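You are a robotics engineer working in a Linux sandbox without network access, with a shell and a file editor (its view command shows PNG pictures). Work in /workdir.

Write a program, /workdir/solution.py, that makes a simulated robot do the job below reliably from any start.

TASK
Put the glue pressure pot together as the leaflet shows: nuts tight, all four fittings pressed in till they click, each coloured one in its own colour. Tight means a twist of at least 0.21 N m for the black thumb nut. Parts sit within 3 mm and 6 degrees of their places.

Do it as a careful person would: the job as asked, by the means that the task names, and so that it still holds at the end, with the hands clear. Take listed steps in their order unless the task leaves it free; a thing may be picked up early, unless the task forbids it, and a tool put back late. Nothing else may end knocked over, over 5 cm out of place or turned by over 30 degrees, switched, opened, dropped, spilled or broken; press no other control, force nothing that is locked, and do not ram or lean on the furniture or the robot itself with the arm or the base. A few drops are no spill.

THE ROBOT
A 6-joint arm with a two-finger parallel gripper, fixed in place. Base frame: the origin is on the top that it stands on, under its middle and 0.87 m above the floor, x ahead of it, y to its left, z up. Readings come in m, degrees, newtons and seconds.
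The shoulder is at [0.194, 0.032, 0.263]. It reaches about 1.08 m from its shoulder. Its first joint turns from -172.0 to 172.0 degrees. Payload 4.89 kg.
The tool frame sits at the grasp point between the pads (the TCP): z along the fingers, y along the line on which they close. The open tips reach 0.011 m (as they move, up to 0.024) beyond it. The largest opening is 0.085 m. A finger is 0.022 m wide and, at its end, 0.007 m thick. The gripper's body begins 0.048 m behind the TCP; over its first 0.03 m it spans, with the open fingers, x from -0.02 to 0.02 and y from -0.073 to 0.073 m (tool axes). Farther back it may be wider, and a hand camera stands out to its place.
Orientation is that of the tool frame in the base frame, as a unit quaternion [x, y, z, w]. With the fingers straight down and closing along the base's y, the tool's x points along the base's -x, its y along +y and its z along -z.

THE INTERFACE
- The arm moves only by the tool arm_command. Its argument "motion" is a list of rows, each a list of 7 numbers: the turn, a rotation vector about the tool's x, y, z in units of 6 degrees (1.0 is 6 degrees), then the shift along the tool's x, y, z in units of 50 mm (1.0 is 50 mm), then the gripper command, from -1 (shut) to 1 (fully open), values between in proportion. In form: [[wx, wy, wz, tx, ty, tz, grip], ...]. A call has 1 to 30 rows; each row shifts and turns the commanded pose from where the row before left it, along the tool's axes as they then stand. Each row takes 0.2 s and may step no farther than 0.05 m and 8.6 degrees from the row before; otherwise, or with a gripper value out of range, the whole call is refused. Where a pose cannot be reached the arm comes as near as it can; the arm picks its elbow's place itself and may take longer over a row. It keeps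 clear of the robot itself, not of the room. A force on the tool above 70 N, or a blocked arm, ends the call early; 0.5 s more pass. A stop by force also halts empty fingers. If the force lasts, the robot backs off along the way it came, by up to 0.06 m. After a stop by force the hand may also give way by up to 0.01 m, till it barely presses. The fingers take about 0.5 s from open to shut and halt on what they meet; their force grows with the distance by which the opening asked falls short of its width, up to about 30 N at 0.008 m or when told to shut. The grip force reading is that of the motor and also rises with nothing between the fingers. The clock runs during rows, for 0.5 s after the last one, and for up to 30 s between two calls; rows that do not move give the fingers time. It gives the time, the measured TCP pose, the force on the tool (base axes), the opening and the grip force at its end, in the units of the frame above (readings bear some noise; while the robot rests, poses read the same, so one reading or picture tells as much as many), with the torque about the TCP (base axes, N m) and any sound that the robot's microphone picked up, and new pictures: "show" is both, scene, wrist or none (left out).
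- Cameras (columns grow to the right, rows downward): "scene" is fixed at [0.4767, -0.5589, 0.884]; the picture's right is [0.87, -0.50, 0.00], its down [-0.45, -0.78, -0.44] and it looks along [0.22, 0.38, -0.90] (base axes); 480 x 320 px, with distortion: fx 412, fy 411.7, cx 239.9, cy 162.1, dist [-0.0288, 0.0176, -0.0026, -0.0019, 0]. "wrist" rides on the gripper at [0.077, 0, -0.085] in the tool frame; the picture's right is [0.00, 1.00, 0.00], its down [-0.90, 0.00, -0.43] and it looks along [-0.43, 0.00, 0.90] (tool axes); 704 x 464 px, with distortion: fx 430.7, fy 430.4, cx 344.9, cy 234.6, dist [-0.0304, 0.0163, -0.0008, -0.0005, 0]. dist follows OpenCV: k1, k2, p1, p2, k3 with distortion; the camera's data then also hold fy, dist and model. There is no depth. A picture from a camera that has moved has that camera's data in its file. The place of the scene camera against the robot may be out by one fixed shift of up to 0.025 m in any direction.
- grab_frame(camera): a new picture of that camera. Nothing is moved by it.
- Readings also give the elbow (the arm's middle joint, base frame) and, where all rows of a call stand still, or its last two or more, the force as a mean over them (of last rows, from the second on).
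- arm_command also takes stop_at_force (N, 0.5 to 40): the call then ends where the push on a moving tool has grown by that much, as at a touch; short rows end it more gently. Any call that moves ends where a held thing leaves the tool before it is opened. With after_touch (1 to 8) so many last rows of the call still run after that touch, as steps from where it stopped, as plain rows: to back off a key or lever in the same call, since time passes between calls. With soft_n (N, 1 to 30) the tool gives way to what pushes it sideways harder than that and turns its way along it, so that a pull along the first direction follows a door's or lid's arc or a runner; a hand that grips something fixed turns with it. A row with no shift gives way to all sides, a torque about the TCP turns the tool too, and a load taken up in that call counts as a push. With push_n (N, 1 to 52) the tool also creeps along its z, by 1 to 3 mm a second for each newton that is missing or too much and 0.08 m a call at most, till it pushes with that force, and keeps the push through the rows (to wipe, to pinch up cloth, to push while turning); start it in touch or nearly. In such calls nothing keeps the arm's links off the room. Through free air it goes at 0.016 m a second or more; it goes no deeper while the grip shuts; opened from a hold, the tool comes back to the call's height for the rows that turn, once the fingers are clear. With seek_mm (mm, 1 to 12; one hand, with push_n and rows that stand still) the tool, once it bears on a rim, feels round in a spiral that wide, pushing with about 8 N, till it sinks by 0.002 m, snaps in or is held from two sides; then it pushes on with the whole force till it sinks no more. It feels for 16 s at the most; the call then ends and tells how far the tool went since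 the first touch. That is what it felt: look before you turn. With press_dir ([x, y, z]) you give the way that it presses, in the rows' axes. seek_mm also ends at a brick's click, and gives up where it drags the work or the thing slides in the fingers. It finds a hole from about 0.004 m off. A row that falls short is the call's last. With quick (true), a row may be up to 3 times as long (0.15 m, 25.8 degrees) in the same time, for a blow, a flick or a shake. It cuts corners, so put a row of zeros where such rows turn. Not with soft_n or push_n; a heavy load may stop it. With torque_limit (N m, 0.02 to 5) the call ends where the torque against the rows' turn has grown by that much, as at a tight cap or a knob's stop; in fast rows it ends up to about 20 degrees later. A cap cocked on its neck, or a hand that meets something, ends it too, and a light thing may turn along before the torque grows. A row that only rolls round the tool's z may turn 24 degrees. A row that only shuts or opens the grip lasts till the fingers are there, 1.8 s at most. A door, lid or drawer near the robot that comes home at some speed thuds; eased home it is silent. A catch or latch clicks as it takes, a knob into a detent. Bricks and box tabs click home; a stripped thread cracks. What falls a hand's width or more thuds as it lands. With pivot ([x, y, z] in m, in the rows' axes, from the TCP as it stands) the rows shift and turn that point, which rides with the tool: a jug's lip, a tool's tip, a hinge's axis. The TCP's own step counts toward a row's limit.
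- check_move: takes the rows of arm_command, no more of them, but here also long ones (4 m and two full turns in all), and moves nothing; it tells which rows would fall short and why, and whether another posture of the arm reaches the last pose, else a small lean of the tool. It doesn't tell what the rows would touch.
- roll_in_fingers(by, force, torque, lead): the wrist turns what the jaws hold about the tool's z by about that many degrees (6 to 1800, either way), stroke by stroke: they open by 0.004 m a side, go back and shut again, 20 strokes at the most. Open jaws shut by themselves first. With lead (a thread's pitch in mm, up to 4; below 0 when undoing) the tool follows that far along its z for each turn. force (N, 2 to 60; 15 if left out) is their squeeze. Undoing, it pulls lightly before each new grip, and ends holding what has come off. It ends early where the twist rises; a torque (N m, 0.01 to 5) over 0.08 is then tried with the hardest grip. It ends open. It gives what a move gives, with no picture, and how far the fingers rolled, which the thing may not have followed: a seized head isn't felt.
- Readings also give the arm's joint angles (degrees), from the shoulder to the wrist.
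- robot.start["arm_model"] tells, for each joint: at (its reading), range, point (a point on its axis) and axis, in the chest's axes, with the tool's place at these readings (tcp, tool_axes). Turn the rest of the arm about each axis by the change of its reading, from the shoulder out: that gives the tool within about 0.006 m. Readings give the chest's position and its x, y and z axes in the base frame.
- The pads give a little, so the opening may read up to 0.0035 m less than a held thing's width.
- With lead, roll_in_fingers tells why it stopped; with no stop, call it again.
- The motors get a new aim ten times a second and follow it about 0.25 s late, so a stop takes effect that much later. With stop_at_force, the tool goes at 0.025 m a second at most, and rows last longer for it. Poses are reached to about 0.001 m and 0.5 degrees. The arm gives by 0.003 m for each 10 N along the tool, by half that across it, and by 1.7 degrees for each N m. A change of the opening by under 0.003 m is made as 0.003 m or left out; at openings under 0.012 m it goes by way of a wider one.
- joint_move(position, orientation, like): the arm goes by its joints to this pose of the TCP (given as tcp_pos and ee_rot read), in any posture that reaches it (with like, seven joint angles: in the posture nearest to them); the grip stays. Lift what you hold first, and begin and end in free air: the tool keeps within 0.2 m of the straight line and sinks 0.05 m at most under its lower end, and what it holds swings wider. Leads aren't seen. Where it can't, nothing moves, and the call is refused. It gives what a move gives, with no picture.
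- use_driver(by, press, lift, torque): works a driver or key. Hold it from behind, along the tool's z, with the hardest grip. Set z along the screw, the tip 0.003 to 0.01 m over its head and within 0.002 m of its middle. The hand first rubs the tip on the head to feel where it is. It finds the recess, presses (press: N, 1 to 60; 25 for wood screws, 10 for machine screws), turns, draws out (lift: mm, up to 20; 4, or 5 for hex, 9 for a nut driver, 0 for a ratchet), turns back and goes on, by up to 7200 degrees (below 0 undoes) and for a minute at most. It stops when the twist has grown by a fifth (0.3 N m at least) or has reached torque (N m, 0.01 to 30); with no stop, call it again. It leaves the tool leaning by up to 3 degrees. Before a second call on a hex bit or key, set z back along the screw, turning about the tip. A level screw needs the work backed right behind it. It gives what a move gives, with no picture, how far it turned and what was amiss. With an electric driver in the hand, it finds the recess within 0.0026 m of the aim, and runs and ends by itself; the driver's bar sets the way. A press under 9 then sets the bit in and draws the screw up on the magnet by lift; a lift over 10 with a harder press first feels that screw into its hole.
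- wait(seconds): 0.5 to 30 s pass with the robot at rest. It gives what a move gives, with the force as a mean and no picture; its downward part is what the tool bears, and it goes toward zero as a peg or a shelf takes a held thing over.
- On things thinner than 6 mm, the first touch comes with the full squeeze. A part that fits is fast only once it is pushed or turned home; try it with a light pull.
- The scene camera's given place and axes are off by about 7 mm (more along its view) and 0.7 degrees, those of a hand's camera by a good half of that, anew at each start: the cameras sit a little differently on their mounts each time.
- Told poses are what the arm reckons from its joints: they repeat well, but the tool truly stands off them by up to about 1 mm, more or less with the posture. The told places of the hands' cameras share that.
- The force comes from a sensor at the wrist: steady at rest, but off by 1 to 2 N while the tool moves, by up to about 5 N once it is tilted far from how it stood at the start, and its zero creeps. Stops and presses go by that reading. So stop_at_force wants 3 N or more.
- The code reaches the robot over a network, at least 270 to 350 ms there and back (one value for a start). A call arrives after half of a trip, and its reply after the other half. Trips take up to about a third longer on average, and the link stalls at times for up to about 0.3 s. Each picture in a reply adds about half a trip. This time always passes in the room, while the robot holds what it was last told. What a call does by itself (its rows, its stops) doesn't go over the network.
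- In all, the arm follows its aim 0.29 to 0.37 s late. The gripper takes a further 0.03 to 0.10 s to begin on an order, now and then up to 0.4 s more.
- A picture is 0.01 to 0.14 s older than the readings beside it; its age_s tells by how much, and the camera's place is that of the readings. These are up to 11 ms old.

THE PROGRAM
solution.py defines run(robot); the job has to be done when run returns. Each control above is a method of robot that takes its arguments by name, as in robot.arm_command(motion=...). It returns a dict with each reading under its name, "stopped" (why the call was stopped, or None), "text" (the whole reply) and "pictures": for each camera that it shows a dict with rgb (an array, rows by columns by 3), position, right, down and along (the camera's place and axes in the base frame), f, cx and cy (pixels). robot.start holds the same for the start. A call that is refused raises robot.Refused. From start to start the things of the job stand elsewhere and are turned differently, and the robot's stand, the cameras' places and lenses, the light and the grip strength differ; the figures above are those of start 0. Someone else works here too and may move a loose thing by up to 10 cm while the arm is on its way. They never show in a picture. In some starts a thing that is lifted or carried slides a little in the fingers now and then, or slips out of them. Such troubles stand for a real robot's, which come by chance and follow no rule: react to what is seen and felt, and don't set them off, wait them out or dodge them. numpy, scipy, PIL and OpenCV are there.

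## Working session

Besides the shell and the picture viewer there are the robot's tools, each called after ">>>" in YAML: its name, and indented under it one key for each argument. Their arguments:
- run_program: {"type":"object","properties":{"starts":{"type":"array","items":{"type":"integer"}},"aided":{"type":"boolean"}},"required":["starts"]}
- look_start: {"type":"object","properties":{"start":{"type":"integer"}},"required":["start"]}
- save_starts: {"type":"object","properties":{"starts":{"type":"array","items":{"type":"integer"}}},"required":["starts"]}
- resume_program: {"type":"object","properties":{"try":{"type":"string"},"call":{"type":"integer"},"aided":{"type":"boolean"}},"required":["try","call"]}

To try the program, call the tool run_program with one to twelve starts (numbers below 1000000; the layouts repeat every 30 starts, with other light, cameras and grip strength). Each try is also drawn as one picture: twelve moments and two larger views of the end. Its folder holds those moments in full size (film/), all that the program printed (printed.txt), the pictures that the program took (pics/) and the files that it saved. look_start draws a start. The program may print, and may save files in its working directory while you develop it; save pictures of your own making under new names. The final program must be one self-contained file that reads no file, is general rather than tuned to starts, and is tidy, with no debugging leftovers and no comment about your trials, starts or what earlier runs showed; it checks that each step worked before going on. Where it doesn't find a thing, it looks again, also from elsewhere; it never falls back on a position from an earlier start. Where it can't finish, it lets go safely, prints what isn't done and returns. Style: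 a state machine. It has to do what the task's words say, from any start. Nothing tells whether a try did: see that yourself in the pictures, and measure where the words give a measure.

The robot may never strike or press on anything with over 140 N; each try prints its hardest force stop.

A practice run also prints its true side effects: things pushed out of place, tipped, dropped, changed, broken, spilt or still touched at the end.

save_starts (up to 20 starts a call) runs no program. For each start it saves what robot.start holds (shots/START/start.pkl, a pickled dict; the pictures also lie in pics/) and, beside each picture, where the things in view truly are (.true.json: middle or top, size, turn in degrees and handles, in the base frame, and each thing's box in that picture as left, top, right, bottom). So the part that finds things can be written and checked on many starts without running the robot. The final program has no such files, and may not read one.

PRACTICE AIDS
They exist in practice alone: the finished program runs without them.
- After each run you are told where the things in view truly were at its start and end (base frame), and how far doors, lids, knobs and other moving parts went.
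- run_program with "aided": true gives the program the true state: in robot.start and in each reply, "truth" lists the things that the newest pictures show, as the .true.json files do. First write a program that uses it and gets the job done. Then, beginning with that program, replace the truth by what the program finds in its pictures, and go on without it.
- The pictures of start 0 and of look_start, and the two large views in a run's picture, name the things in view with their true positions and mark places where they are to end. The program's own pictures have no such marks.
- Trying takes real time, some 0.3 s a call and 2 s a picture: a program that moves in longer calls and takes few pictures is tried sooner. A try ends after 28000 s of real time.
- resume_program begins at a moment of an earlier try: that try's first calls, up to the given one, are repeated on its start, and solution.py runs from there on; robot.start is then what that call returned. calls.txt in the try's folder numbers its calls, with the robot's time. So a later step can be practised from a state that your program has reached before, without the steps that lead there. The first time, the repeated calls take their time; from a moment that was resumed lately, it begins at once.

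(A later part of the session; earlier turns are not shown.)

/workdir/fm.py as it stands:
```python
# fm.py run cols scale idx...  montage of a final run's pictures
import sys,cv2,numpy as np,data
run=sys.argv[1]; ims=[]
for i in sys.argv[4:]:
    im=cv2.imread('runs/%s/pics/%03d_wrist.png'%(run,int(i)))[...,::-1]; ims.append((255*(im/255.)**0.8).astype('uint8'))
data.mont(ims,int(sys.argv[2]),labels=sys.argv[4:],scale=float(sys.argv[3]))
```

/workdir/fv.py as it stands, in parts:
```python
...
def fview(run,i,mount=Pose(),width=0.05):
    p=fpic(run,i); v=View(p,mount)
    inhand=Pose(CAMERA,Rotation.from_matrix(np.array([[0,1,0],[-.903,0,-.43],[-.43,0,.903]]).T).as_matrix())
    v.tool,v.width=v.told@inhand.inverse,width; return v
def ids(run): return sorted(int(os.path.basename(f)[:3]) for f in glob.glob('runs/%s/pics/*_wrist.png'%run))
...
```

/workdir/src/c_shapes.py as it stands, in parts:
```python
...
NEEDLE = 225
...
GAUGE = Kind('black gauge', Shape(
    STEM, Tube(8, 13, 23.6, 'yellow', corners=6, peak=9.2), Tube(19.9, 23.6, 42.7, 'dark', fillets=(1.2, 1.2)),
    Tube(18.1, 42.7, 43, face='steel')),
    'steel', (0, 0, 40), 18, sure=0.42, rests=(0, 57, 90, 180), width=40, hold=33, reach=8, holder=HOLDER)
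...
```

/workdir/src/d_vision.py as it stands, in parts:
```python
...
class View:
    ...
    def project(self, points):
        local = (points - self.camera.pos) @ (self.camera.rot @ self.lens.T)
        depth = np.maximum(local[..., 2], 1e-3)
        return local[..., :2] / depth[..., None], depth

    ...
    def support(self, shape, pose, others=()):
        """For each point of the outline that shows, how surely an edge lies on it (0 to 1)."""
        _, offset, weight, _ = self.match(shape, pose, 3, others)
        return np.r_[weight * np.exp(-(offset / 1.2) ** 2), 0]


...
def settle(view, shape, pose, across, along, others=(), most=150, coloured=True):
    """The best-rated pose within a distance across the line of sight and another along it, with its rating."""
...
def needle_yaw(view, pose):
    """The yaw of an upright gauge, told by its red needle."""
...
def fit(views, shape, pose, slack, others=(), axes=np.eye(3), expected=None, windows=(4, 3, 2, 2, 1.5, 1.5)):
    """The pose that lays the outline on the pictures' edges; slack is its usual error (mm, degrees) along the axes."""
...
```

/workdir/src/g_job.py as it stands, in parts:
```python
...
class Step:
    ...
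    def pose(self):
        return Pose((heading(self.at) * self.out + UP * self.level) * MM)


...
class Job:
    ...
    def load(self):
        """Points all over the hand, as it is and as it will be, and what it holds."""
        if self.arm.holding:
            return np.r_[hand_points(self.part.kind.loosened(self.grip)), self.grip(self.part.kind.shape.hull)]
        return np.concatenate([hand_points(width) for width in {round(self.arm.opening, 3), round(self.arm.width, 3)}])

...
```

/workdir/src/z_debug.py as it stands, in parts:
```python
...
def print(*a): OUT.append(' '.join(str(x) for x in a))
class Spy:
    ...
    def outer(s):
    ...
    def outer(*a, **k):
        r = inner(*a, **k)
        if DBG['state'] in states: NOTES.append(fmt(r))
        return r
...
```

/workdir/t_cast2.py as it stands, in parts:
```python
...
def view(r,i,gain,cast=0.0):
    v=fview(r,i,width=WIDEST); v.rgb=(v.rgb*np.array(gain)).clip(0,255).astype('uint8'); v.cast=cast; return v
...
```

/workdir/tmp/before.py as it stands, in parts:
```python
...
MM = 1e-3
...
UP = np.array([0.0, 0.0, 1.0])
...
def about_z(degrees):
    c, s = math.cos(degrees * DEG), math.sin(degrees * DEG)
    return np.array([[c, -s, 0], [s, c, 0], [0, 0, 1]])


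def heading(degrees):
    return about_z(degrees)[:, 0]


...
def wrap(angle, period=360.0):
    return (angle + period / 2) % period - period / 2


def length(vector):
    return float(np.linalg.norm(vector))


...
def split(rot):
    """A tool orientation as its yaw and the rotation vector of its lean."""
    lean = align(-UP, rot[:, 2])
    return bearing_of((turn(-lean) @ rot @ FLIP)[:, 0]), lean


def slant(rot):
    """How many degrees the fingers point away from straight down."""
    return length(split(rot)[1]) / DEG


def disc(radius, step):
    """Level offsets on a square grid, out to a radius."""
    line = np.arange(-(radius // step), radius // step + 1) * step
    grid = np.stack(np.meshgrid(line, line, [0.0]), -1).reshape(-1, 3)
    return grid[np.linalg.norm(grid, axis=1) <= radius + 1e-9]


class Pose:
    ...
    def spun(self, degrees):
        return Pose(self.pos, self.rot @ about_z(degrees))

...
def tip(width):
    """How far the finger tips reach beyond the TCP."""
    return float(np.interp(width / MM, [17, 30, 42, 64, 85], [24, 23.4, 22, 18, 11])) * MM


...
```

```bash
cd /workdir && grep -n "def needle_yaw" -A22 src/d_vision.py; grep -n "def in_hand" -A25 src/d_vision.py; ls runs/036_start2085/pics | grep png | tail -24 | tr '\n' ' '; cat fv.py
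```

```text
291:def needle_yaw(view, pose):
292-    """The yaw of an upright gauge, told by its red needle."""
293-    lines = list(itertools.product(range(360), np.arange(-1.5, 1.6, 0.25)))
294-    points = np.array([np.c_[4:13, [aside] * 9, [43] * 9] @ about_z(angle).T for angle, aside in lines]) * MM
295-    redness = cv2.remap(view.tint, view.project(pose.pos + points)[0].astype(np.float32), None,
296-                        cv2.INTER_LINEAR)[..., 0]
297-    return lines[redness.mean(axis=1).argmax()][0] - NEEDLE
298-
299-
300-def twist(view, shape, pose, others=()):
301-    """The small spin about its own axis with which a part's outline fits best, in degrees."""
302-    return max(range(-25, 26), key=lambda spin: view.rate(shape, pose.spun(spin), others=others, coloured=False)[0])
303-
304-
305-def in_hand(view, kind, expected):
306-    """How well a held part shows, and its pose; it may have slid, tipped or spun between the pads."""
307-    found = [slid(view, kind, expected)]
308-    if kind is LID:
309-        spin = wrap(found[0][1].yaw + twist(view, kind.shape, found[0][1]) - expected.yaw)
310-        found.append(slid(view, kind, expected.spun(spin)))
311-    return max(found, key=lambda entry: entry[0])
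312-
313-
305:def in_hand(view, kind, expected):
306-    """How well a held part shows, and its pose; it may have slid, tipped or spun between the pads."""
307-    found = [slid(view, kind, expected)]
308-    if kind is LID:
309-        spin = wrap(found[0][1].yaw + twist(view, kind.shape, found[0][1]) - expected.yaw)
310-        found.append(slid(view, kind, expected.spun(spin)))
311-    return max(found, key=lambda entry: entry[0])
312-
313-
314-def slid(view, kind, expected):
315-    """The same, for a part that has spun but little."""
316-    shape, tool, trials = kind.shape, view.tool, []
317-    pads = tool(UP * (tip(view.width) - 6 * MM))
318-    slides = np.stack(np.meshgrid(np.arange(-14, 14.1, 0.5), 0, np.arange(-4, 16, 0.5)), -1).reshape(-1, 3)
319-    droops = np.arange(-6, 10, 1.5) * np.sign(tool.inverse(expected.pos)[1]) if kind is GASKET else [0]
320-    spins = np.arange(-2, 3) * kind.period / 5 if 0 < kind.period < 100 else [0]
321-    for angle in np.arange(-18, 19, 2 if shape.radius > 0.03 else 3):
322-        poses = [expected.turned(tool.rot @ [droop * DEG, angle * DEG, 0], pads).spun(spin)
323-                 for droop in droops for spin in spins]
324-        scores = np.array([view.rate(shape, pose, slides @ tool.rot.T * MM, most=120, coloured=False)
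325-                           for pose in poses])
326-        scores *= 1 - 0.008 * np.linalg.norm(slides, axis=1)
327-        which, slide = np.unravel_index(scores.argmax(), scores.shape)
328-        trials.append(poses[which] + tool.rot @ slides[slide] * MM)
329-    rated = []
330-    for pose in trials + [expected]:
231_wrist.png 232_wrist.png 236_wrist.png 237_wrist.png 244_wrist.png 245_wrist.png 246_wrist.png 247_wrist.png 251_wrist.png 252_wrist.png 258_wrist.png 259_wrist.png 260_wrist.png 262_wrist.png 266_wrist.png 267_wrist.png 268_wrist.png 274_wrist.png 275_wrist.png 277_wrist.png 278_wrist.png 282_wrist.png 284_wrist.png 290_wrist.png # helpers for final (log-free) runs
from rv import *
import json,os
def fpic(run,i):
    p=json.load(open('runs/%s/pics/%03d_wrist.json'%(run,i))); p['rgb']=cv2.imread('runs/%s/pics/%03d_wrist.png'%(run,i))[...,::-1].copy(); return p
def fview(run,i,mount=Pose(),width=0.05):
    p=fpic(run,i); v=View(p,mount)
    inhand=Pose(CAMERA,Rotation.from_matrix(np.array([[0,1,0],[-.903,0,-.43],[-.43,0,.903]]).T).as_matrix())
    v.tool,v.width=v.told@inhand.inverse,width; return v
def ids(run): return sorted(int(os.path.basename(f)[:3]) for f in glob.glob('runs/%s/pics/*_wrist.png'%run))
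def fmount(run,lid,yaw):
    f='tmp/m_%s.pkl'%run
    if os.path.exists(f): return Pose(*pickle.load(open(f,'rb')))
    pose=tpose(dict(name='pressure pot lid',centre=lid,yaw=yaw)); views=[];poses=[]
    for i in ids(run)[:22]:
        v=fview(run,i,width=WIDEST); uv,d=v.project(pose(LID.shape.middle))
        if d<0.33 and length(uv-[345,235])<60:
            r,p=find(v,LID,pose.pos,0.15,spread=0.03,count=3)[0]; views.append(v); poses.append(fit([v],LID.shape,p,(5,5,10,.01,.01,5)))
    print(len(views),'views')
    change = np.r_[np.concatenate([np.c_[np.eye(3), -view.told.rot] for view in views]), 0.05 * np.eye(6)[3:]]
    rough = np.linalg.lstsq(change, np.r_[np.concatenate([pose.pos for pose in poses]), 0, 0, 0], rcond=None)[0]
    m,l=calibrate(views, LID.shape, Pose(rough[:3], poses[2].rot), Pose(rough[3:]),(5, 4, 3, 3, 2, 2, 1.5, 1.5, 1.5))
    pickle.dump((m.pos,m.rot),open(f,'wb')); return m
```

```bash
cd /workdir && cat src/d_vision.py
```

```text
# ---------------------------------------------------------------- seeing

MAT_TINT = np.array([-0.26, -0.17], np.float32)


def ramp(value, low, high):
    return np.clip((value - low) / (high - low), 0, 1)


class View:
    """A picture without its distortion, with the camera's place and what the fingers cover."""

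    def __init__(self, picture, mount=Pose(), tool=None, width=None, cast=0.0):
        self.lens = np.array([[picture['f'], 0, picture['cx']], [0, picture['fy'], picture['cy']], [0, 0, 1]])
        self.rows, self.columns = picture['rgb'].shape[:2]
        maps = cv2.initUndistortRectifyMap(self.lens, np.array(picture['dist'], float), None, self.lens,
                                           (self.columns, self.rows), cv2.CV_32FC1)
        self.rgb = cv2.remap(picture['rgb'], *maps, cv2.INTER_CUBIC, borderMode=cv2.BORDER_REPLICATE)
        axes = np.array([picture[name] for name in ('right', 'down', 'along')]).T
        self.told = Pose(picture['position'], Rotation.from_matrix(axes).as_matrix())
        self.camera = self.told @ mount
        self.tool, self.width, self.cast = tool, width, cast

    @property
    def smooth(self):
        return cv2.GaussianBlur(self.rgb.astype(np.float32), (0, 0), 0.7)

    @cached_property
    def shade(self):
        return np.sqrt(self.smooth + 8)

    @cached_property
    def edges(self):
        """For eight directions, how surely an edge runs across each pixel (0 to 1)."""
        dx, dy = (cv2.Sobel(self.shade, -1, *order, scale=1 / 8) for order in ((1, 0), (0, 1)))
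        across = [np.linalg.norm(dx * math.cos(a) + dy * math.sin(a), axis=2) for a in np.arange(8) * math.pi / 8]
        sharp = [np.maximum(across[k] - across[k - 4] - 0.02, 0) for k in range(8)]
        return np.array([cv2.GaussianBlur(s / (s + 0.12), (0, 0), 0.8) for s in sharp], np.float16)

    @property
    def raw_tint(self):
        """The logarithms of red and of blue against green."""
        logs = np.log(self.smooth + 6)
        return logs[..., ::2] - logs[..., 1:2]

    @cached_property
    def tint(self):
        return self.raw_tint - self.cast

    def balance(self):
        """The colour cast of the light and the camera, as the green mat tells it if enough of that shows."""
        tint = self.raw_tint
        green = (tint[..., 0] < -0.05) & (self.smooth[..., 1] > 30)
        return np.median(tint[green], axis=0) - MAT_TINT if green.mean() > 0.1 else self.cast

    @cached_property
    def colours(self):
        """How well each pixel fits each of the COLOURS (0 to 1)."""
        warm, cool, light = self.tint[..., 0], self.tint[..., 1], self.smooth.max(axis=2)
        light = light / np.percentile(light, 65)
        red, blue, yellow = ramp(warm + cool / 2, 0.2, 0.38), ramp(cool, 0.08, 0.2), ramp(-cool, 0.55, 0.75)
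        grey = ramp(np.hypot(warm - 0.05, cool + 0.06), 0.3, 0.17)
        return np.array([red, blue, yellow * (1 - red), ramp(-warm, 0.04, 0.14) * ramp(cool, -0.17, -0.08) * (1 - blue),
                         grey * ramp(light, 0.25, 0.45),
                         np.maximum(ramp(light, 0.48, 0.33), grey * ramp(light, 0.9, 0.68)) * (1 - red) * (1 - blue),
                         np.maximum(ramp(light, 0.9, 0.65), grey) * (1 - red) * (1 - blue)], np.float16)

    @cached_property
    def covered(self):
        """The depth from which on the fingers cover each pixel."""
        depth = np.full((self.rows, self.columns), np.inf, np.float32)
        if self.tool is not None:
            for box in finger_boxes(self.width):
                limits = np.reshape(box[:6], (3, 2)) + [-0.7, 0.7]
                corners = self.tool(np.stack(np.meshgrid(*limits), -1).reshape(-1, 3) * MM)
                mask = np.zeros(depth.shape, np.uint8)
                cv2.fillConvexPoly(mask, cv2.convexHull(self.project(corners)[0].round().astype(np.int32)), 1)
                v, u = np.nonzero(mask)
                rays = np.c_[u, v, np.ones(len(u))] @ (self.tool.rot.T @ self.camera.rot @ np.linalg.inv(self.lens)).T
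                near = ((limits.T[:, None] * MM - self.tool.inverse(self.camera.pos)) / (rays + 1e-9)).min(0).max(1)
                depth[v, u] = np.minimum(depth[v, u], near)
        return depth

    def project(self, points):
        local = (points - self.camera.pos) @ (self.camera.rot @ self.lens.T)
        depth = np.maximum(local[..., 2], 1e-3)
        return local[..., :2] / depth[..., None], depth

    def pixels(self, points):
        """The row and column of each point, and whether it shows in the picture."""
        uv, depth = self.project(points)
        u, v = np.moveaxis(uv + 0.5, -1, 0).astype(int)
        inside = (u > 3) & (u < self.columns - 4) & (v > 3) & (v < self.rows - 4)
        u, v = u * inside, v * inside
        return v, u, inside & (depth < self.covered[v, u])

    def normals(self, points, directions):
        along = unit(self.project(points + directions * 0.2 * MM)[0] - self.project(points)[0])
        return np.c_[along[:, 1], -along[:, 0]]

    def unhidden(self, points, others):
        free = np.ones(len(points), bool)
        for shape, pose in others:
            free &= ~shape.hides(pose.inverse(points), pose.inverse(self.camera.pos))
        return free

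    def outline(self, shape, pose, others=()):
        rows = shape.outline(pose.inverse(self.camera.pos))
        rows = rows[self.unhidden(pose(rows[:, :3]), others)]
        points = pose(rows[:, :3])
        return points, self.normals(points, rows[:, 3:] @ pose.rot.T)

    def exposed(self, shape, pose, others):
        """The share of a shape's outline in the picture that the others leave in sight."""
        points = self.outline(shape, pose)[0]
        return np.r_[self.unhidden(points[self.pixels(points)[2]], others), True].mean()

    def rate(self, shape, pose, shifts=np.zeros((1, 3)), others=(), most=400, coloured=True):
        """How well the picture shows the shape at a pose, moved by each of the shifts (0 to 1)."""
        points, normals = self.outline(shape, pose, others)
        skin = shape.surface(pose.inverse(self.camera.pos), pose.rot[2])
        skin = skin[self.unhidden(pose(skin[:, :3]), others)]
        slants = np.round(np.arctan2(normals[:, 1], normals[:, 0]) / math.pi * 8).astype(int) % 8
        score = np.ones(len(shifts))
        cues = (self.edges, slants, points), (self.colours, skin[:, 6].astype(int), pose(skin[:, :3]))
        for maps, layers, spots in cues[:1 + coloured]:
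            chosen = np.random.default_rng(0).permutation(len(spots))[:most]
            v, u, shows = self.pixels(spots[chosen] + shifts[:, None])
            score *= ((maps[layers[chosen], v, u] * shows).sum(1, dtype=np.float32)
                      / np.maximum(shows.sum(1), 0.6 * len(chosen) + 1))
        return score

    def halo(self, kind, pose, others):
        """How far the very tint of a part's patch carries on all round it (0 to 1)."""
        offsets = disc(1.75, 1.75 / 8)
        apart = np.linalg.norm(offsets, axis=1)
        points = offsets @ self.camera.rot.T * kind.size * MM + pose(np.array(kind.patch) * MM)
        v, u, shows = self.pixels(points)
        colour, tint = self.colours[COLOURS.index(kind.colour)][v, u].astype(float) * shows, self.tint[v, u]
        own = np.average(tint, axis=0, weights=colour * (apart < 1) + 1e-9)
        alike = colour * ramp(np.linalg.norm(tint - own, axis=1), 0.22, 0.12)
        ring = shows & (apart > 1.52)
        return (alike[ring] * self.unhidden(2 * points[ring] - self.camera.pos, others)).sum() / max(ring.sum(), 1)

    def credit(self, kind, pose, others=()):
        """The rating of a part at a pose, less where it hardly shows, does not stand out or its room is taken."""
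        taken = sum(shape.contains(at.inverse(pose(kind.shape.bulk))).mean() for shape, at in others)
        rating = self.rate(kind.shape, pose, others=others)[0] * ramp(self.exposed(kind.shape, pose, others), 0.05, 0.3)
        return rating * (1 - self.halo(kind, pose, others)) * ramp(taken, 0.28, 0.08)

    def match(self, shape, pose, window, others=()):
        """Outline points, how far off the picture's edge is at each (px), its weight, and px per m of movement."""
        points, normals = self.outline(shape, pose, others)
        shows = self.pixels(points)[2]
        points, normals = points[shows], normals[shows]
        if not len(points):
            return points, np.zeros(0), np.zeros(0), points
        uv, depth = self.project(points)
        steps = np.arange(-window - 1, window + 1.1, 0.5)
        line = (uv[:, None] + normals[:, None] * steps[:, None]).astype(np.float32)
        profile = cv2.remap(self.shade, line, None, cv2.INTER_CUBIC, borderMode=cv2.BORDER_REPLICATE)
        slope = np.linalg.norm(profile[:, 2:] - profile[:, :-2], axis=2)
        left, middle, right = slope[:, :-2], slope[:, 1:-1], slope[:, 2:]
        strength = middle ** 2 / (middle ** 2 + 0.2) * (middle >= left) * (middle > right)
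        best = np.arange(len(uv)), np.argmax(strength * np.exp(-0.7 * (steps[2:-2] / window) ** 2), axis=1)
        offset = (steps[2:-2][best[1]]
                  + 0.25 * ((left - right) / np.minimum(left - 2 * middle + right, -1e-6))[best].clip(-1, 1))
        gain = np.c_[normals, -(normals * uv).sum(1)] @ self.lens @ self.camera.rot.T / depth[:, None]
        return points, offset, strength[best], gain

    def support(self, shape, pose, others=()):
        """For each point of the outline that shows, how surely an edge lies on it (0 to 1)."""
        _, offset, weight, _ = self.match(shape, pose, 3, others)
        return np.r_[weight * np.exp(-(offset / 1.2) ** 2), 0]


def spots(view, kind, centre, reach, count):
    """Rays toward the likeliest patches of a part's colour that are within reach of a place."""
    depth = max(view.project(centre)[1], 0.6 * length(centre - view.camera.pos), 0.05)
    shrink = max(1.0, kind.size * MM * view.lens[0, 0] / depth / 3)
    colour = np.float32(view.colours[COLOURS.index(kind.colour)] * np.isinf(view.covered))
    colour = cv2.resize(colour, None, fx=1 / shrink, fy=1 / shrink, interpolation=cv2.INTER_AREA)
    stands_out = np.subtract(*(cv2.GaussianBlur(colour, (0, 0), blur, borderType=cv2.BORDER_CONSTANT)
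                               for blur in (2.2, 6)))
    v, u = np.nonzero((stands_out == cv2.dilate(stands_out, np.ones((5, 5)))) & (stands_out > 0.012))
    rays = unit(np.c_[(u + 0.5) * shrink, (v + 0.5) * shrink, np.ones(len(u))]
                @ np.linalg.inv(view.lens).T) @ view.camera.rot.T
    near = (np.linalg.norm(np.cross(rays, centre - view.camera.pos), axis=1) < reach) & (rays[:, 2] < -0.3)
    return rays[near][np.argsort(-stands_out[v, u][near])[:count]]


def ranked(entries):
    return sorted(entries, key=lambda entry: -entry[0])


def attitudes(kind, tilt):
    """Orientations to try for a part that rests with this tilt."""
    step = min(15, 0.35 / kind.shape.radius, kind.period / 4 or 1)
    yaws = range(0, 360, 15) if tilt % 180 else np.arange(0, kind.period or 1, step)
    return [about_z(yaw) @ turn([0, tilt * DEG, 0]) for yaw in yaws]


def settle(view, shape, pose, across, along, others=(), most=150, coloured=True):
    """The best-rated pose within a distance across the line of sight and another along it, with its rating."""
    sight = pose(shape.middle) - view.camera.pos
    pixel = length(sight) / view.lens[0, 0]
    deeper = length(sight) * 3 * pixel / shape.radius
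    depths = np.arange(-(along // deeper), along // deeper + 1) * deeper
    shifts = disc(across, max(1.5 * pixel, across / 16)) @ turn(align(UP, -unit(sight))).T
    shifts = (shifts + depths[:, None, None] * unit(sight)).reshape(-1, 3)
    scores = view.rate(shape, pose, shifts, others, most, coloured)
    return scores.max(), pose + shifts[scores.argmax()]


def find(view, kind, place, reach, spread=12 * MM, tilts=(0,), others=(), count=5):
    """(rating, pose) for parts of a kind that rest within reach of a place and about at its height, best first."""
    shape, patch, found = kind.shape, np.array(kind.patch) * MM, []
    doubt = patch[2] / 2 if max(tilts) else 0
    for ray in spots(view, kind, place + UP * (patch[2] - doubt), reach + kind.size * MM + doubt, count):
        def placed(rot):
            height = place[2] + ((patch - shape.hull) @ rot[2]).max()
            pose = Pose(view.camera.pos + ray * (height - view.camera.pos[2]) / ray[2] - rot @ patch, rot)
            return settle(view, shape, pose, 0.8 * kind.size * MM, spread, others, 80)

        trials = [trial for tilt in tilts for trial in ranked(map(placed, attitudes(kind, tilt)))[:1 + 3 // len(tilts)]]
        for _, pose in ranked(trials)[:6]:
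            pose = settle(view, shape, pose, kind.size * MM / 8, 10 * MM, others)[1]
            lean = 0.01 if pose.tilt % 180 < 1 else 6
            pose = fit([view], shape, pose, (3, 3, 1.5, lean, lean, 6), others)
            found.append((view.credit(kind, pose, others), pose))
    return ranked(found)


def comb(view, kind, place, reach, others):
    """The same for upright parts on something of their own colour, where no patch gives them away."""
    poses = [settle(view, kind.shape, Pose(place + offset), 12 * MM, 0, others)[1] for offset in disc(reach, 15 * MM)]
    return ranked((view.credit(kind, pose, others), pose) for pose in poses)[:2]


def distinct(kind, found):
    """Of these (rating, pose), the best one at each place, best first."""
    kept = []
    for rating, pose in ranked(found):
        if all(length((pose(kind.shape.middle) - other(kind.shape.middle))[:2]) > 1.5 * kind.shape.radius
               for _, other in kept):
            kept.append((rating, pose))
    return kept


def triangulate(views, kind, pose, others=()):
    """(rating, pose) for a part that one of the views has shown, going by all views that it lies in."""
    shape = kind.shape
    views = [view for view in views if view.pixels(pose(shape.hull))[2].mean() > 0.7
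             and view.unhidden(pose(shape.hull), others).mean() > 0.5]
    if not views:
        return 0.0, pose
    sight = unit(pose(shape.middle) - max(views, key=lambda view: view.rate(shape, pose)[0]).camera.pos)
    shifts = (disc(2 * MM, MM)[:, None] + np.arange(-16, 16.1, 1)[:, None] * sight * MM).reshape(-1, 3)
    pose += shifts[sum(view.rate(shape, pose, shifts, others, 150) for view in views).argmax()]
    lean = 0.01 if min(pose.tilt, 180 - pose.tilt) < 1 else 6
    pose = fit(views, shape, pose, (3, 3, 3, lean, lean, 6), others, windows=(3, 2, 2, 1.5, 1.5))
    return np.mean([view.credit(kind, pose, others) for view in views]), pose


def rock(views, kind, best, others):
    """Tip a (rating, pose) this way and that, and keep what fits the views clearly better."""
    for angle in (14, 14, 7, 7):
        tipped = [best[1].turned(heading(way) * angle * DEG, best[1](kind.shape.middle)) for way in range(0, 360, 45)]
        rating, pose = ranked(triangulate(views, kind, pose, others) for pose in tipped)[0]
        best = (rating, pose) if rating > 1.1 * best[0] else best
    return best


def identify(views, lead, stray, tilts, others):
    """(rating, pose) for the part at or near a lead. Of poses that fit alike, that with more edges wins."""
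    def evidence(entry):
        return entry[0] * math.sqrt(sum(view.pixels(view.outline(kind.shape, entry[1], others)[0])[2].sum()
                                        for view in views))

    kind = lead.kind
    poses = [pose for view in views for _, pose in
             find(view, kind, lead.foot, 0.03, tilts=tilts, others=others, count=3)[:2 + len(tilts) // 3]]
    best = max((triangulate(views, kind, pose, others) for pose in poses + [lead.pose]), key=evidence)
    if not (stray and best[0]):
        return best
    best = rock(views, kind, best, others)
    flipped = best[1].turned(heading(bearing_of(best[1].axis) + 90) * math.pi, best[1](kind.shape.middle))
    return max(best, triangulate(views, kind, flipped, others), key=evidence) if 180 in kind.rests else best


def needle_yaw(view, pose):
    """The yaw of an upright gauge, told by its red needle."""
    lines = list(itertools.product(range(360), np.arange(-1.5, 1.6, 0.25)))
    points = np.array([np.c_[4:13, [aside] * 9, [43] * 9] @ about_z(angle).T for angle, aside in lines]) * MM
    redness = cv2.remap(view.tint, view.project(pose.pos + points)[0].astype(np.float32), None,
                        cv2.INTER_LINEAR)[..., 0]
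    return lines[redness.mean(axis=1).argmax()][0] - NEEDLE


def twist(view, shape, pose, others=()):
    """The small spin about its own axis with which a part's outline fits best, in degrees."""
    return max(range(-25, 26), key=lambda spin: view.rate(shape, pose.spun(spin), others=others, coloured=False)[0])


def in_hand(view, kind, expected):
    """How well a held part shows, and its pose; it may have slid, tipped or spun between the pads."""
    found = [slid(view, kind, expected)]
    if kind is LID:
        spin = wrap(found[0][1].yaw + twist(view, kind.shape, found[0][1]) - expected.yaw)
        found.append(slid(view, kind, expected.spun(spin)))
    return max(found, key=lambda entry: entry[0])


def slid(view, kind, expected):
    """The same, for a part that has spun but little."""
    shape, tool, trials = kind.shape, view.tool, []
    pads = tool(UP * (tip(view.width) - 6 * MM))
    slides = np.stack(np.meshgrid(np.arange(-14, 14.1, 0.5), 0, np.arange(-4, 16, 0.5)), -1).reshape(-1, 3)
    droops = np.arange(-6, 10, 1.5) * np.sign(tool.inverse(expected.pos)[1]) if kind is GASKET else [0]
    spins = np.arange(-2, 3) * kind.period / 5 if 0 < kind.period < 100 else [0]
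    for angle in np.arange(-18, 19, 2 if shape.radius > 0.03 else 3):
        poses = [expected.turned(tool.rot @ [droop * DEG, angle * DEG, 0], pads).spun(spin)
                 for droop in droops for spin in spins]
        scores = np.array([view.rate(shape, pose, slides @ tool.rot.T * MM, most=120, coloured=False)
                           for pose in poses])
        scores *= 1 - 0.008 * np.linalg.norm(slides, axis=1)
        which, slide = np.unravel_index(scores.argmax(), scores.shape)
        trials.append(poses[which] + tool.rot @ slides[slide] * MM)
    rated = []
    for pose in trials + [expected]:
        slack = (1.5, 0.5, 1.5, 3 if kind is GASKET else 1, 2, 3)
        pose = fit([view], shape, pose, slack, axes=tool.rot, expected=expected, windows=(5, 4, 3, 2, 2))
        support = view.support(shape, pose)
        moved = length(pose(shape.middle) - expected(shape.middle)) / MM + length(align(pose.axis, expected.axis)) / DEG
        rated.append(((support - 0.25).sum() * (1 - 0.06 * math.log(1 + moved / 2)), support.mean(), pose))
    return max(rated, key=lambda entry: entry[0])[1:]


def equations(views, shape, pose, centre, window, others):
    """Weighted edge offsets, and how they change with the part's pose and with the camera's mount."""
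    rows = []
    for view in views:
        points, offset, weight, gain = view.match(shape, pose, window, others)
        weight = np.sqrt(weight / (1 + (offset / (0.35 * window)) ** 2) ** 2)
        mount = -np.c_[gain @ view.camera.rot, np.cross(points - view.camera.pos, gain) @ view.camera.rot]
        rows.append(np.c_[offset, gain, np.cross(points - centre, gain), mount] * weight[:, None])
    rows = np.concatenate(rows)
    return rows[:, 0], rows[:, 1:7], rows[:, 7:]


def fit(views, shape, pose, slack, others=(), axes=np.eye(3), expected=None, windows=(4, 3, 2, 2, 1.5, 1.5)):
    """The pose that lays the outline on the pictures' edges; slack is its usual error (mm, degrees) along the axes."""
    scale = np.kron(np.eye(2), axes) * (np.array(slack) * np.repeat([MM, DEG], 3))
    expected = expected or pose
    for window in windows:
        centre = pose(shape.middle)
        moved = np.linalg.solve(scale, np.r_[centre - expected(shape.middle), align(expected.axis, pose.axis)])
        pull = 4 / (1 + (moved / 3) ** 2)
        offset, change, _ = equations(views, shape, pose, centre, window, others)
        change = change @ scale
        step = scale @ np.linalg.solve(change.T @ change + np.diag(pull), change.T @ offset - pull * moved)
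        pose = pose.turned(step[3:], centre) + step[:3]
    return pose


def calibrate(views, shape, pose, mount, windows):
    """The camera's true place on the hand, and the pose of a level part that all the views show."""
    for window in windows:
        for view in views:
            view.camera = view.told @ mount
        offset, change, remount = equations(views, shape, pose, pose.pos, window, ())
        step = np.linalg.lstsq(np.c_[change[:, [0, 1, 2, 5]], remount], offset, rcond=None)[0]
        pose = pose.turned(UP * step[3], pose.pos) + step[:3]
        mount = mount @ Pose(step[4:7], turn(step[7:]))
    return mount, pose
```

```bash
cd /workdir && python fm.py 036_start2085 4 0.68 260 262 266 267 268 274 275 290; grep -n NEEDLE src/*.py
```

```text
src/c_shapes.py:135:NEEDLE = 225
src/d_vision.py:297:    return lines[redness.mean(axis=1).argmax()][0] - NEEDLE
```

View /workdir/tmp/o.png

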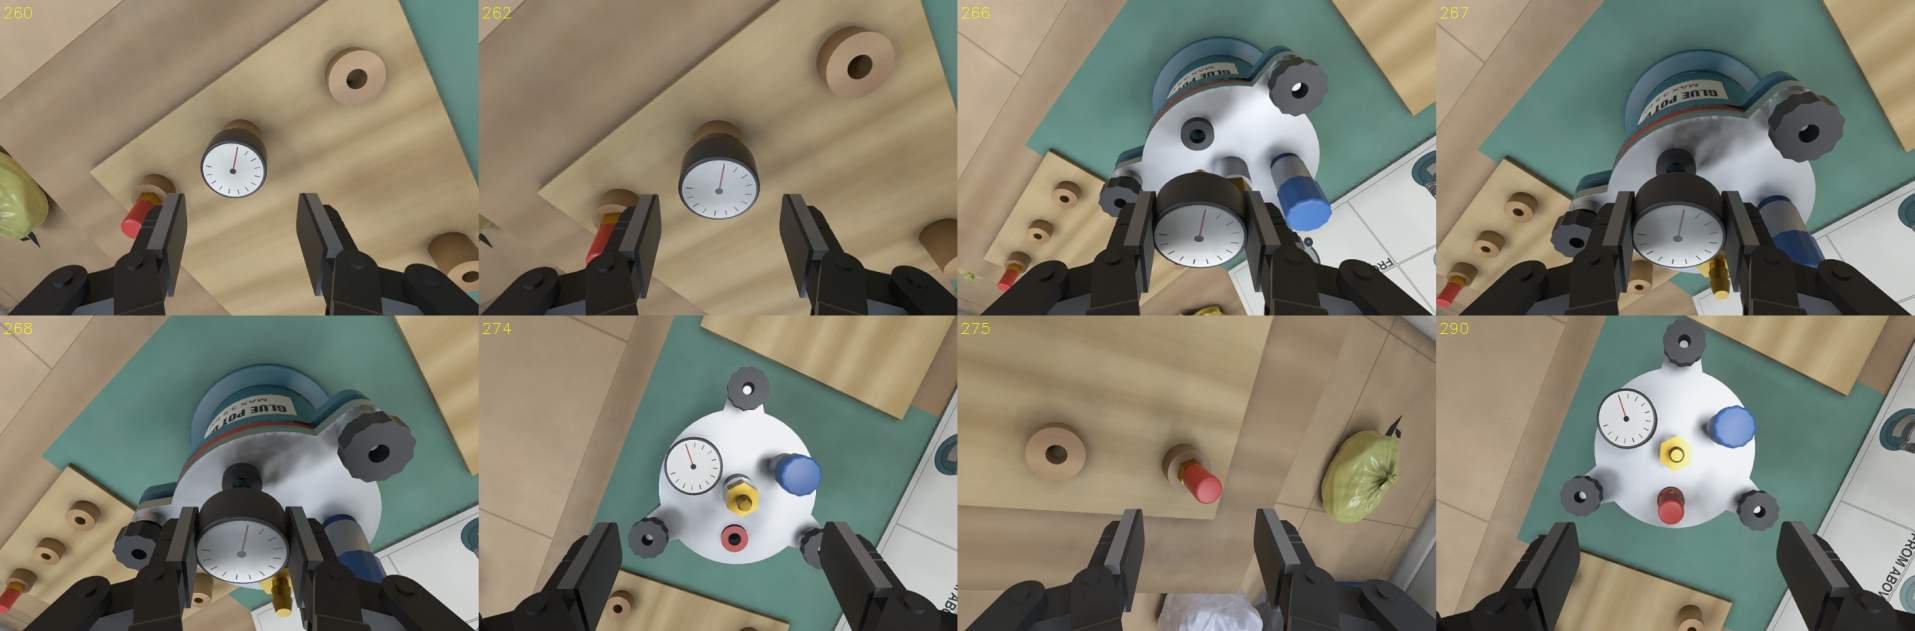

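```bash
cd /workdir && cat src/a_geometry.py; sed -n 1,40p rv.py
```

```text
"""Puts the glue pressure pot together as its leaflet shows.

The wrist camera finds the parts by laying their outlines on its pictures. A state machine (Job) takes each
part through locate, approach, grasp, carry, seat, fasten and check, and goes back where a check fails.
"""
import itertools
import math
from collections import Counter
from contextlib import suppress
from dataclasses import dataclass
from enum import Enum
from functools import cached_property, lru_cache

import cv2
import numpy as np
from scipy.spatial.transform import Rotation

MM = 1e-3
DEG = math.pi / 180
UP = np.array([0.0, 0.0, 1.0])
FLIP = np.diag([-1.0, 1.0, -1.0])


# ---------------------------------------------------------------- geometry

def turn(vector):
    return cv2.Rodrigues(np.asarray(vector, float))[0]


def turn_of(rot):
    return Rotation.from_matrix(rot).as_rotvec()


def about_z(degrees):
    c, s = math.cos(degrees * DEG), math.sin(degrees * DEG)
    return np.array([[c, -s, 0], [s, c, 0], [0, 0, 1]])


def heading(degrees):
    return about_z(degrees)[:, 0]


def bearing_of(vector):
    return math.atan2(vector[1], vector[0]) / DEG


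def wrap(angle, period=360.0):
    return (angle + period / 2) % period - period / 2


def length(vector):
    return float(np.linalg.norm(vector))


def unit(vectors):
    return vectors / (np.linalg.norm(vectors, axis=-1, keepdims=True) + 1e-12)


def align(a, b):
    """The rotation vector that takes direction a to direction b."""
    axis = np.cross(a, b)
    if length(axis) < 1e-9:
        return np.zeros(3) if a @ b > 0 else math.pi * unit(np.cross(a, [1.0, 0.1, 0.0]))
    return unit(axis) * math.atan2(length(axis), a @ b)


def hand(yaw, lean=0.0):
    """Fingers down, the camera behind them as seen along yaw; lean tips them forward."""
    return about_z(yaw) @ turn([0, -lean * DEG, 0]) @ FLIP


def split(rot):
    """A tool orientation as its yaw and the rotation vector of its lean."""
    lean = align(-UP, rot[:, 2])
    return bearing_of((turn(-lean) @ rot @ FLIP)[:, 0]), lean


def slant(rot):
    """How many degrees the fingers point away from straight down."""
    return length(split(rot)[1]) / DEG


def disc(radius, step):
    """Level offsets on a square grid, out to a radius."""
    line = np.arange(-(radius // step), radius // step + 1) * step
    grid = np.stack(np.meshgrid(line, line, [0.0]), -1).reshape(-1, 3)
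    return grid[np.linalg.norm(grid, axis=1) <= radius + 1e-9]


class Pose:
    def __init__(self, pos=(0, 0, 0), rot=np.eye(3)):
        self.pos, self.rot = np.array(pos, float), rot

    def __matmul__(self, other):
        return Pose(self(other.pos), self.rot @ other.rot)

    def __call__(self, points):
        return np.asarray(points) @ self.rot.T + self.pos

    def __add__(self, shift):
        return Pose(self.pos + shift, self.rot)

    def spun(self, degrees):
        return Pose(self.pos, self.rot @ about_z(degrees))

    def turned(self, vector, about):
        rot = turn(vector)
        return Pose(about + rot @ (self.pos - about), rot @ self.rot)

    @property
    def inverse(self):
        return Pose(-self.rot.T @ self.pos, self.rot.T)

    @property
    def level(self):
        return Pose(self.pos, about_z(self.yaw))

    @property
    def axis(self):
        return self.rot[:, 2]

    @property
    def tilt(self):
        return math.acos(np.clip(self.rot[2, 2], -1, 1)) / DEG

    @property
    def yaw(self):
        return bearing_of((turn(align(self.axis, UP)) @ self.rot)[:, 0])


# helpers for new-style logs
import sys,glob,pickle,time,numpy as np,cv2,data
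exec(compile(''.join(open(f).read() for f in sorted(glob.glob('src/[a-g]_*.py'))),'job','exec'),globals())
np.set_printoptions(suppress=True,linewidth=200)
NM={'pressure pot':POT,'glue strainer':STRAINER,'lid gasket':GASKET,'pressure pot lid':LID,'thick washer':WASHER,'black thumb nut':NUT,'blue air regulator':REGULATOR,'black pressure gauge':GAUGE,'red safety valve':VALVE,'brass riser pipe':RISER}
def load(run): return pickle.load(open(glob.glob('runs/'+run+'/log.pkl')[0],'rb'))
def toolof(r): return Pose(r['tcp_pos'],Rotation.from_quat(r['ee_rot']).as_matrix())
def mk(e,mount=Pose()):
    r=e['reply']; return View(data.pic(e),mount,toolof(r),r['gripper_width'])
def tpose(t):
    k=NM[t['name']]; p=np.array(t['centre'],float); p[2]-=k.shape.height/2
    return Pose(p+heading(t['yaw']-90)*{POT:.0095,LID:.012}.get(k,0),about_z(t['yaw']))
def truths(e,kind): return [t for t in e['reply'].get('truth') or [] if NM.get(t['name']) is kind]
def mount_of(run,L):
    import os
    f='tmp/m_%s.pkl'%run
    if os.path.exists(f): return Pose(*pickle.load(open(f,'rb')))
    txt=open('runs/%s/out.txt'%run).read()
    import re
    m=re.search(r'MOUNT (.*)',txt)
    x=np.array(eval(m.group(1))); return Pose(x[:3],turn(x[3:]))
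def gam(im,g=0.75): return (255*(im/255.)**g).astype('uint8')
def overlay(v,items,sc=2,half=None,others=()):
    im=cv2.resize(gam(v.rgb),None,fx=sc,fy=sc,interpolation=cv2.INTER_CUBIC)
    for sh,p in items:
        P,_=v.outline(sh,p,others); ok=v.pixels(P)[2]; uv=(v.project(P[ok])[0]+0.5)*sc-0.5
        for q in uv: cv2.circle(im,(int(round(q[0])),int(round(q[1]))),1,(0,255,0),-1)
    if half:
        c=((v.project(items[0][1](items[0][0].middle))[0]+0.5)*sc); h=int(half*sc)
        im=cv2.getRectSubPix(im,(2*h,2*h),(float(c[0]),float(c[1])))
    return im
if __name__=='__main__':
    # rv.py run cols scale idx...
    L=load(sys.argv[1]); ids=sys.argv[4:]
    ims=[]
    for i in ids:
        e=L[int(i.rstrip('s'))]; im=gam(data.pic(e,'scene' if i.endswith('s') else 'wrist')['rgb']); ims.append(cv2.resize(im,(704,464)))
    data.mont(ims,int(sys.argv[2]),labels=['%s %s'%(i,L[int(i.rstrip('s'))]['tag']) for i in ids],scale=float(sys.argv[3]))
```

```bash
cd /workdir && export OMP_NUM_THREADS=1 OPENBLAS_NUM_THREADS=1 && cat > nd0.py <<'E'
from fv import *
R={'034_start72':(.858,-.471,-45,.721,-.248,-35),'034_start73':(.858,-.471,-45,.684,-.285,-47),'034_start74':(.858,-.471,-45,.714,-.238,-67),
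'034_start75':(.866,-.474,-40,.664,-.255,-52),'034_start76':(.838,-.497,-45,.691,-.255,-46),'034_start77':(.858,-.471,-45,.698,-.309,-36),
'035_start78':(.852,-.477,-46,.703,-.292,-24),'035_start79':(.858,-.472,-45,.723,-.266,-20),'035_start80':(.858,-.471,-45,.695,-.273,-13),
'035_start81':(.858,-.471,-45,.686,-.22,-58),'035_start82':(.858,-.471,-44,.666,-.23,-61),'035_start83':(.856,-.477,-43,.719,-.259,-33),
'036_start69':(.858,-.472,-45,.702,-.269,-42),'036_start71':(.866,-.465,-43,.673,-.278,-24),'036_start1084':(.868,-.472,-40,.683,-.241,-31),
'036_start2085':(.866,-.475,-40,.663,-.255,-48),'036_start3086':(.858,-.471,-45,.736,-.252,-46),'036_start4087':(.858,-.471,-45,.674,-.229,-38)}
out=[]
for run,(x,y,a,X,Y,A) in R.items():
    for i in ids(run)[-16:]:
        v=fview(run,i,width=0.04)
        home=Pose([x,y,-.097-.0215],about_z(a)); end=Pose([X,Y,.006-.0215],about_z(A))
        inh=Pose(v.tool.pos+UP*(-tip(0.04)+(8-33)*MM),about_z(A))
        for tag,p in (('home',home),('end',end),('hand',inh)):
            uv,d=v.project(p(UP*.043))
            if tag=='hand' and (slant(v.tool.rot)>8 or length((v.tool.pos-end.pos)[:2])>.01): continue
            if tag!='hand' and (length(uv-[345,235])>130 or d>.27 or length(v.tool.pos-p.pos)<.05): continue
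            r,q=settle(v,GAUGE.shape,p,8*MM,6*MM)
            q=fit([v],GAUGE.shape,q,(3,3,3,.5,.5,.01))
            s=v.support(GAUGE.shape,q).mean()
            if r>0.3 and s>0.3: out.append((run,i,tag,q.pos,q.rot,p.yaw,r,s))
pickle.dump(out,open('tmp/nd.pkl','wb')); print(len(out))
E
python nd0.py; cat > nd1.py <<'E'
from fv import *
def new(view,pose):
    def sample(image, points):
        return cv2.remap(image, view.project(pose(points * MM))[0].astype(np.float32), None, cv2.INTER_LINEAR)
    places = disc(2, 0.2) + UP * 43
    hub = places[sample(view.shade, places[:, None] + disc(1.4, 0.4))[..., 0].mean(axis=1).argmin()]
    rays = hub + np.array([np.outer(np.arange(4, 13, 0.5), heading(NEEDLE + spin)) for spin in range(360)])
    redness = sample(view.tint, rays)[..., 0].mean(axis=1)
    return redness.argmax(), redness.max()-np.median(redness), hub
E1={}
for run,i,tag,pos,rot,yaw,r,s in pickle.load(open('tmp/nd.pkl','rb')):
    v=fview(run,i,width=0.04); q=Pose(pos,rot)
    old=wrap(needle_yaw(v,q)-yaw); sp,c,hub=new(v,q); n=wrap(q.spun(sp).yaw-yaw)
    print(run,i,tag,'old %.0f new %.0f c %.2f'%(old,n,c),hub[:2].round(1),'%.2f %.2f'%(r,s))
    E1.setdefault(tag,[]).append((old,n))
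for k,e in E1.items(): print(k,len(e),np.mean(e,0).round(1),np.std(e,0).round(1),np.abs(e).max(0).round(1))
E
python nd1.py > tmp/nd.txt; grep -v start tmp/nd.txt; grep "2085\|start76\|start81" tmp/nd.txt; awk '{print $9}' tmp/nd.txt | sort -n | head -12 | tr '\n' ' '
```

```text
132
home 56 [ 0.2 -0.1] [0.8 0.8] [2. 2.]
hand 33 [0.3 0.2] [2.1 3. ] [6. 7.]
end 43 [-0.  -0.2] [1.2 1.9] [4. 8.]
034_start76 260 home old 1 new -0 c 0.29 [-0.6  0.2] 0.73 0.60
034_start76 261 home old 0 new 0 c 0.43 [0. 0.] 0.78 0.92
034_start76 263 home old 0 new 0 c 0.35 [ 0.2 -0.8] 0.71 0.57
034_start76 267 hand old 4 new 6 c 0.25 [-0.6 -1. ] 0.67 0.55
034_start76 268 end old 2 new 5 c 0.17 [-1.8  0.4] 0.49 0.36
034_start76 268 hand old 3 new 4 c 0.18 [-1.6 -0.8] 0.64 0.43
034_start76 269 end old 0 new 1 c 0.12 [-1.4  0.2] 0.49 0.39
034_start76 269 hand old -1 new -0 c 0.13 [-0.2 -1. ] 0.63 0.52
034_start76 275 end old -1 new -1 c 0.35 [0. 0.] 0.84 0.95
034_start76 292 end old -1 new -0 c 0.37 [-0.2  1. ] 0.81 0.60
035_start81 246 home old 1 new -0 c 0.23 [0.6 0. ] 0.79 0.56
035_start81 248 home old 1 new 0 c 0.20 [0.  0.6] 0.79 0.55
035_start81 249 home old -1 new -0 c 0.16 [0.4 0.2] 0.71 0.54
035_start81 253 hand old -4 new -7 c 0.20 [0.2 0.8] 0.65 0.44
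035_start81 254 hand old -2 new -4 c 0.11 [0.  0.4] 0.59 0.46
035_start81 260 end old 1 new -1 c 0.23 [0. 0.] 0.81 0.85
035_start81 265 end old 0 new 0 c 0.22 [-0.2  0. ] 0.83 0.84
035_start81 282 end old -1 new 0 c 0.23 [ 0.  -0.2] 0.81 0.67
036_start2085 259 home old -1 new -0 c 0.28 [-0.2  0. ] 0.83 0.93
036_start2085 260 home old 0 new -0 c 0.38 [0. 0.] 0.82 0.93
036_start2085 262 home old -1 new 0 c 0.26 [ 0.2 -0.6] 0.76 0.61
036_start2085 267 hand old -1 new -3 c 0.16 [ 0.8 -0.6] 0.65 0.52
036_start2085 268 end old -4 new -8 c 0.13 [0.8 1.8] 0.39 0.31
036_start2085 274 end old 1 new -0 c 0.33 [0. 0.] 0.89 0.97
036_start2085 290 end old 0 new -0 c 0.37 [0. 0.] 0.90 0.97
 0.05 0.05 0.08 0.10 0.10 0.11 0.11 0.12 0.12 0.13 0.13 
```

```bash
cd /workdir && export OMP_NUM_THREADS=1 OPENBLAS_NUM_THREADS=1 && cat > nd2.py <<'E'
from fv import *
from nd0r import R
D=pickle.load(open('tmp/nd.pkl','rb'))
for run in R:
    rows=[d for d in D if d[0]==run]
    home=[d for d in rows if d[2]=='home'][-1]; v=fview(run,home[1]); ty=lambda v: split(v.tool.rot)[0]
    s='%s grasp rel %.1f |'%(run,wrap(home[5]-ty(v)))
    last=None
    for i in ids(run):
        if home[1]<i<home[1]+10:
            v=fview(run,i,width=0.04)
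            if length((v.tool.pos[:2]-R[run][3:5]))>.012: continue
            p=Pose(v.tool.pos+UP*(-tip(0.04)+(8-33)*MM))
            r,q=settle(v,GAUGE.shape,p,8*MM,6*MM); q=fit([v],GAUGE.shape,q,(3,3,3,.5,.5,.01))
            s+=' [tool %.1f rel %.1f]'%(ty(v),wrap(needle_yaw(v,q)-ty(v))); last=ty(v)
    print(s,'| end rel %.1f'%wrap(R[run][5]-last) if last is not None else '')
E
sed -n 2,6p nd0.py > nd0r.py; python nd2.py
```

```text
Traceback (most recent call last):
  File "/workdir/nd2.py", line 2, in <module>
    from nd0r import R
  File "/workdir/nd0r.py", line 1
    R={'034_start72':(.858,-.471,-45,.721,-.248,-35),'034_start73':(.858,-.471,-45,.684,-.285,-47),'034_start74':(.858,-.471,-45,.714,-.238,-67),
      ^
SyntaxError: '{' was never closed
```

```bash
cd /workdir && export OMP_NUM_THREADS=1 OPENBLAS_NUM_THREADS=1 && sed -n 2,7p nd0.py > nd0r.py; python nd2.py
```

```text
034_start72 grasp rel -52.7 | [tool 18.8 rel -51.8] [tool 17.8 rel -51.8] | end rel -52.8
034_start73 grasp rel -52.7 | [tool 5.1 rel -53.1] [tool 5.1 rel -52.1] | end rel -52.1
034_start74 grasp rel -52.5 | [tool -11.1 rel -51.9] [tool -13.7 rel -52.3] | end rel -53.3
034_start75 grasp rel -51.6 | [tool -0.9 rel -51.1] [tool 0.4 rel -52.4] | end rel -52.4
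034_start76 grasp rel -54.6 | [tool 11.8 rel -54.8] [tool 10.2 rel -55.2] [tool 7.7 rel -54.7] | end rel -53.7
034_start77 grasp rel -51.7 | [tool 14.6 rel -49.6] [tool 14.6 rel -51.6] | end rel -50.6
035_start78 grasp rel -53.5 | [tool 29.2 rel -53.2] [tool 27.5 rel -53.5] [tool 29.1 rel -54.1] | end rel -53.1
035_start79 grasp rel -52.4 | [tool 29.8 rel -52.8] [tool 31.7 rel -52.7] | end rel -51.7
035_start80 grasp rel -52.5 | [tool 39.3 rel -52.3] [tool 39.3 rel -52.3] | end rel -52.3
035_start81 grasp rel -52.7 | [tool -9.8 rel -53.2] [tool -7.0 rel -52.0] | end rel -51.0
035_start82 grasp rel -52.6 | [tool -6.5 rel -52.5] [tool -9.3 rel -51.7] | end rel -51.7
035_start83 grasp rel -51.4 | [tool 18.1 rel -50.1] [tool 16.7 rel -49.7] | end rel -49.7
036_start69 grasp rel -51.7 | [tool 14.7 rel -50.7] [tool 11.8 rel -51.8] [tool 9.6 rel -50.6] | end rel -51.6
036_start71 grasp rel -52.5 | [tool 30.3 rel -52.3] [tool 29.7 rel -53.7] | end rel -53.7
036_start1084 grasp rel -51.4 | [tool 18.6 rel -52.6] [tool 20.7 rel -52.7] | end rel -51.7
036_start2085 grasp rel -52.4 | [tool -2.0 rel -53.0] [tool 2.9 rel -52.9] [tool 5.0 rel -52.0] | end rel -53.0
036_start3086 grasp rel -52.7 | [tool 3.6 rel -51.6] [tool 4.8 rel -50.8] | end rel -50.8
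036_start4087 grasp rel -52.2 | [tool 11.7 rel -51.7] [tool 13.3 rel -51.3] | end rel -51.3
```

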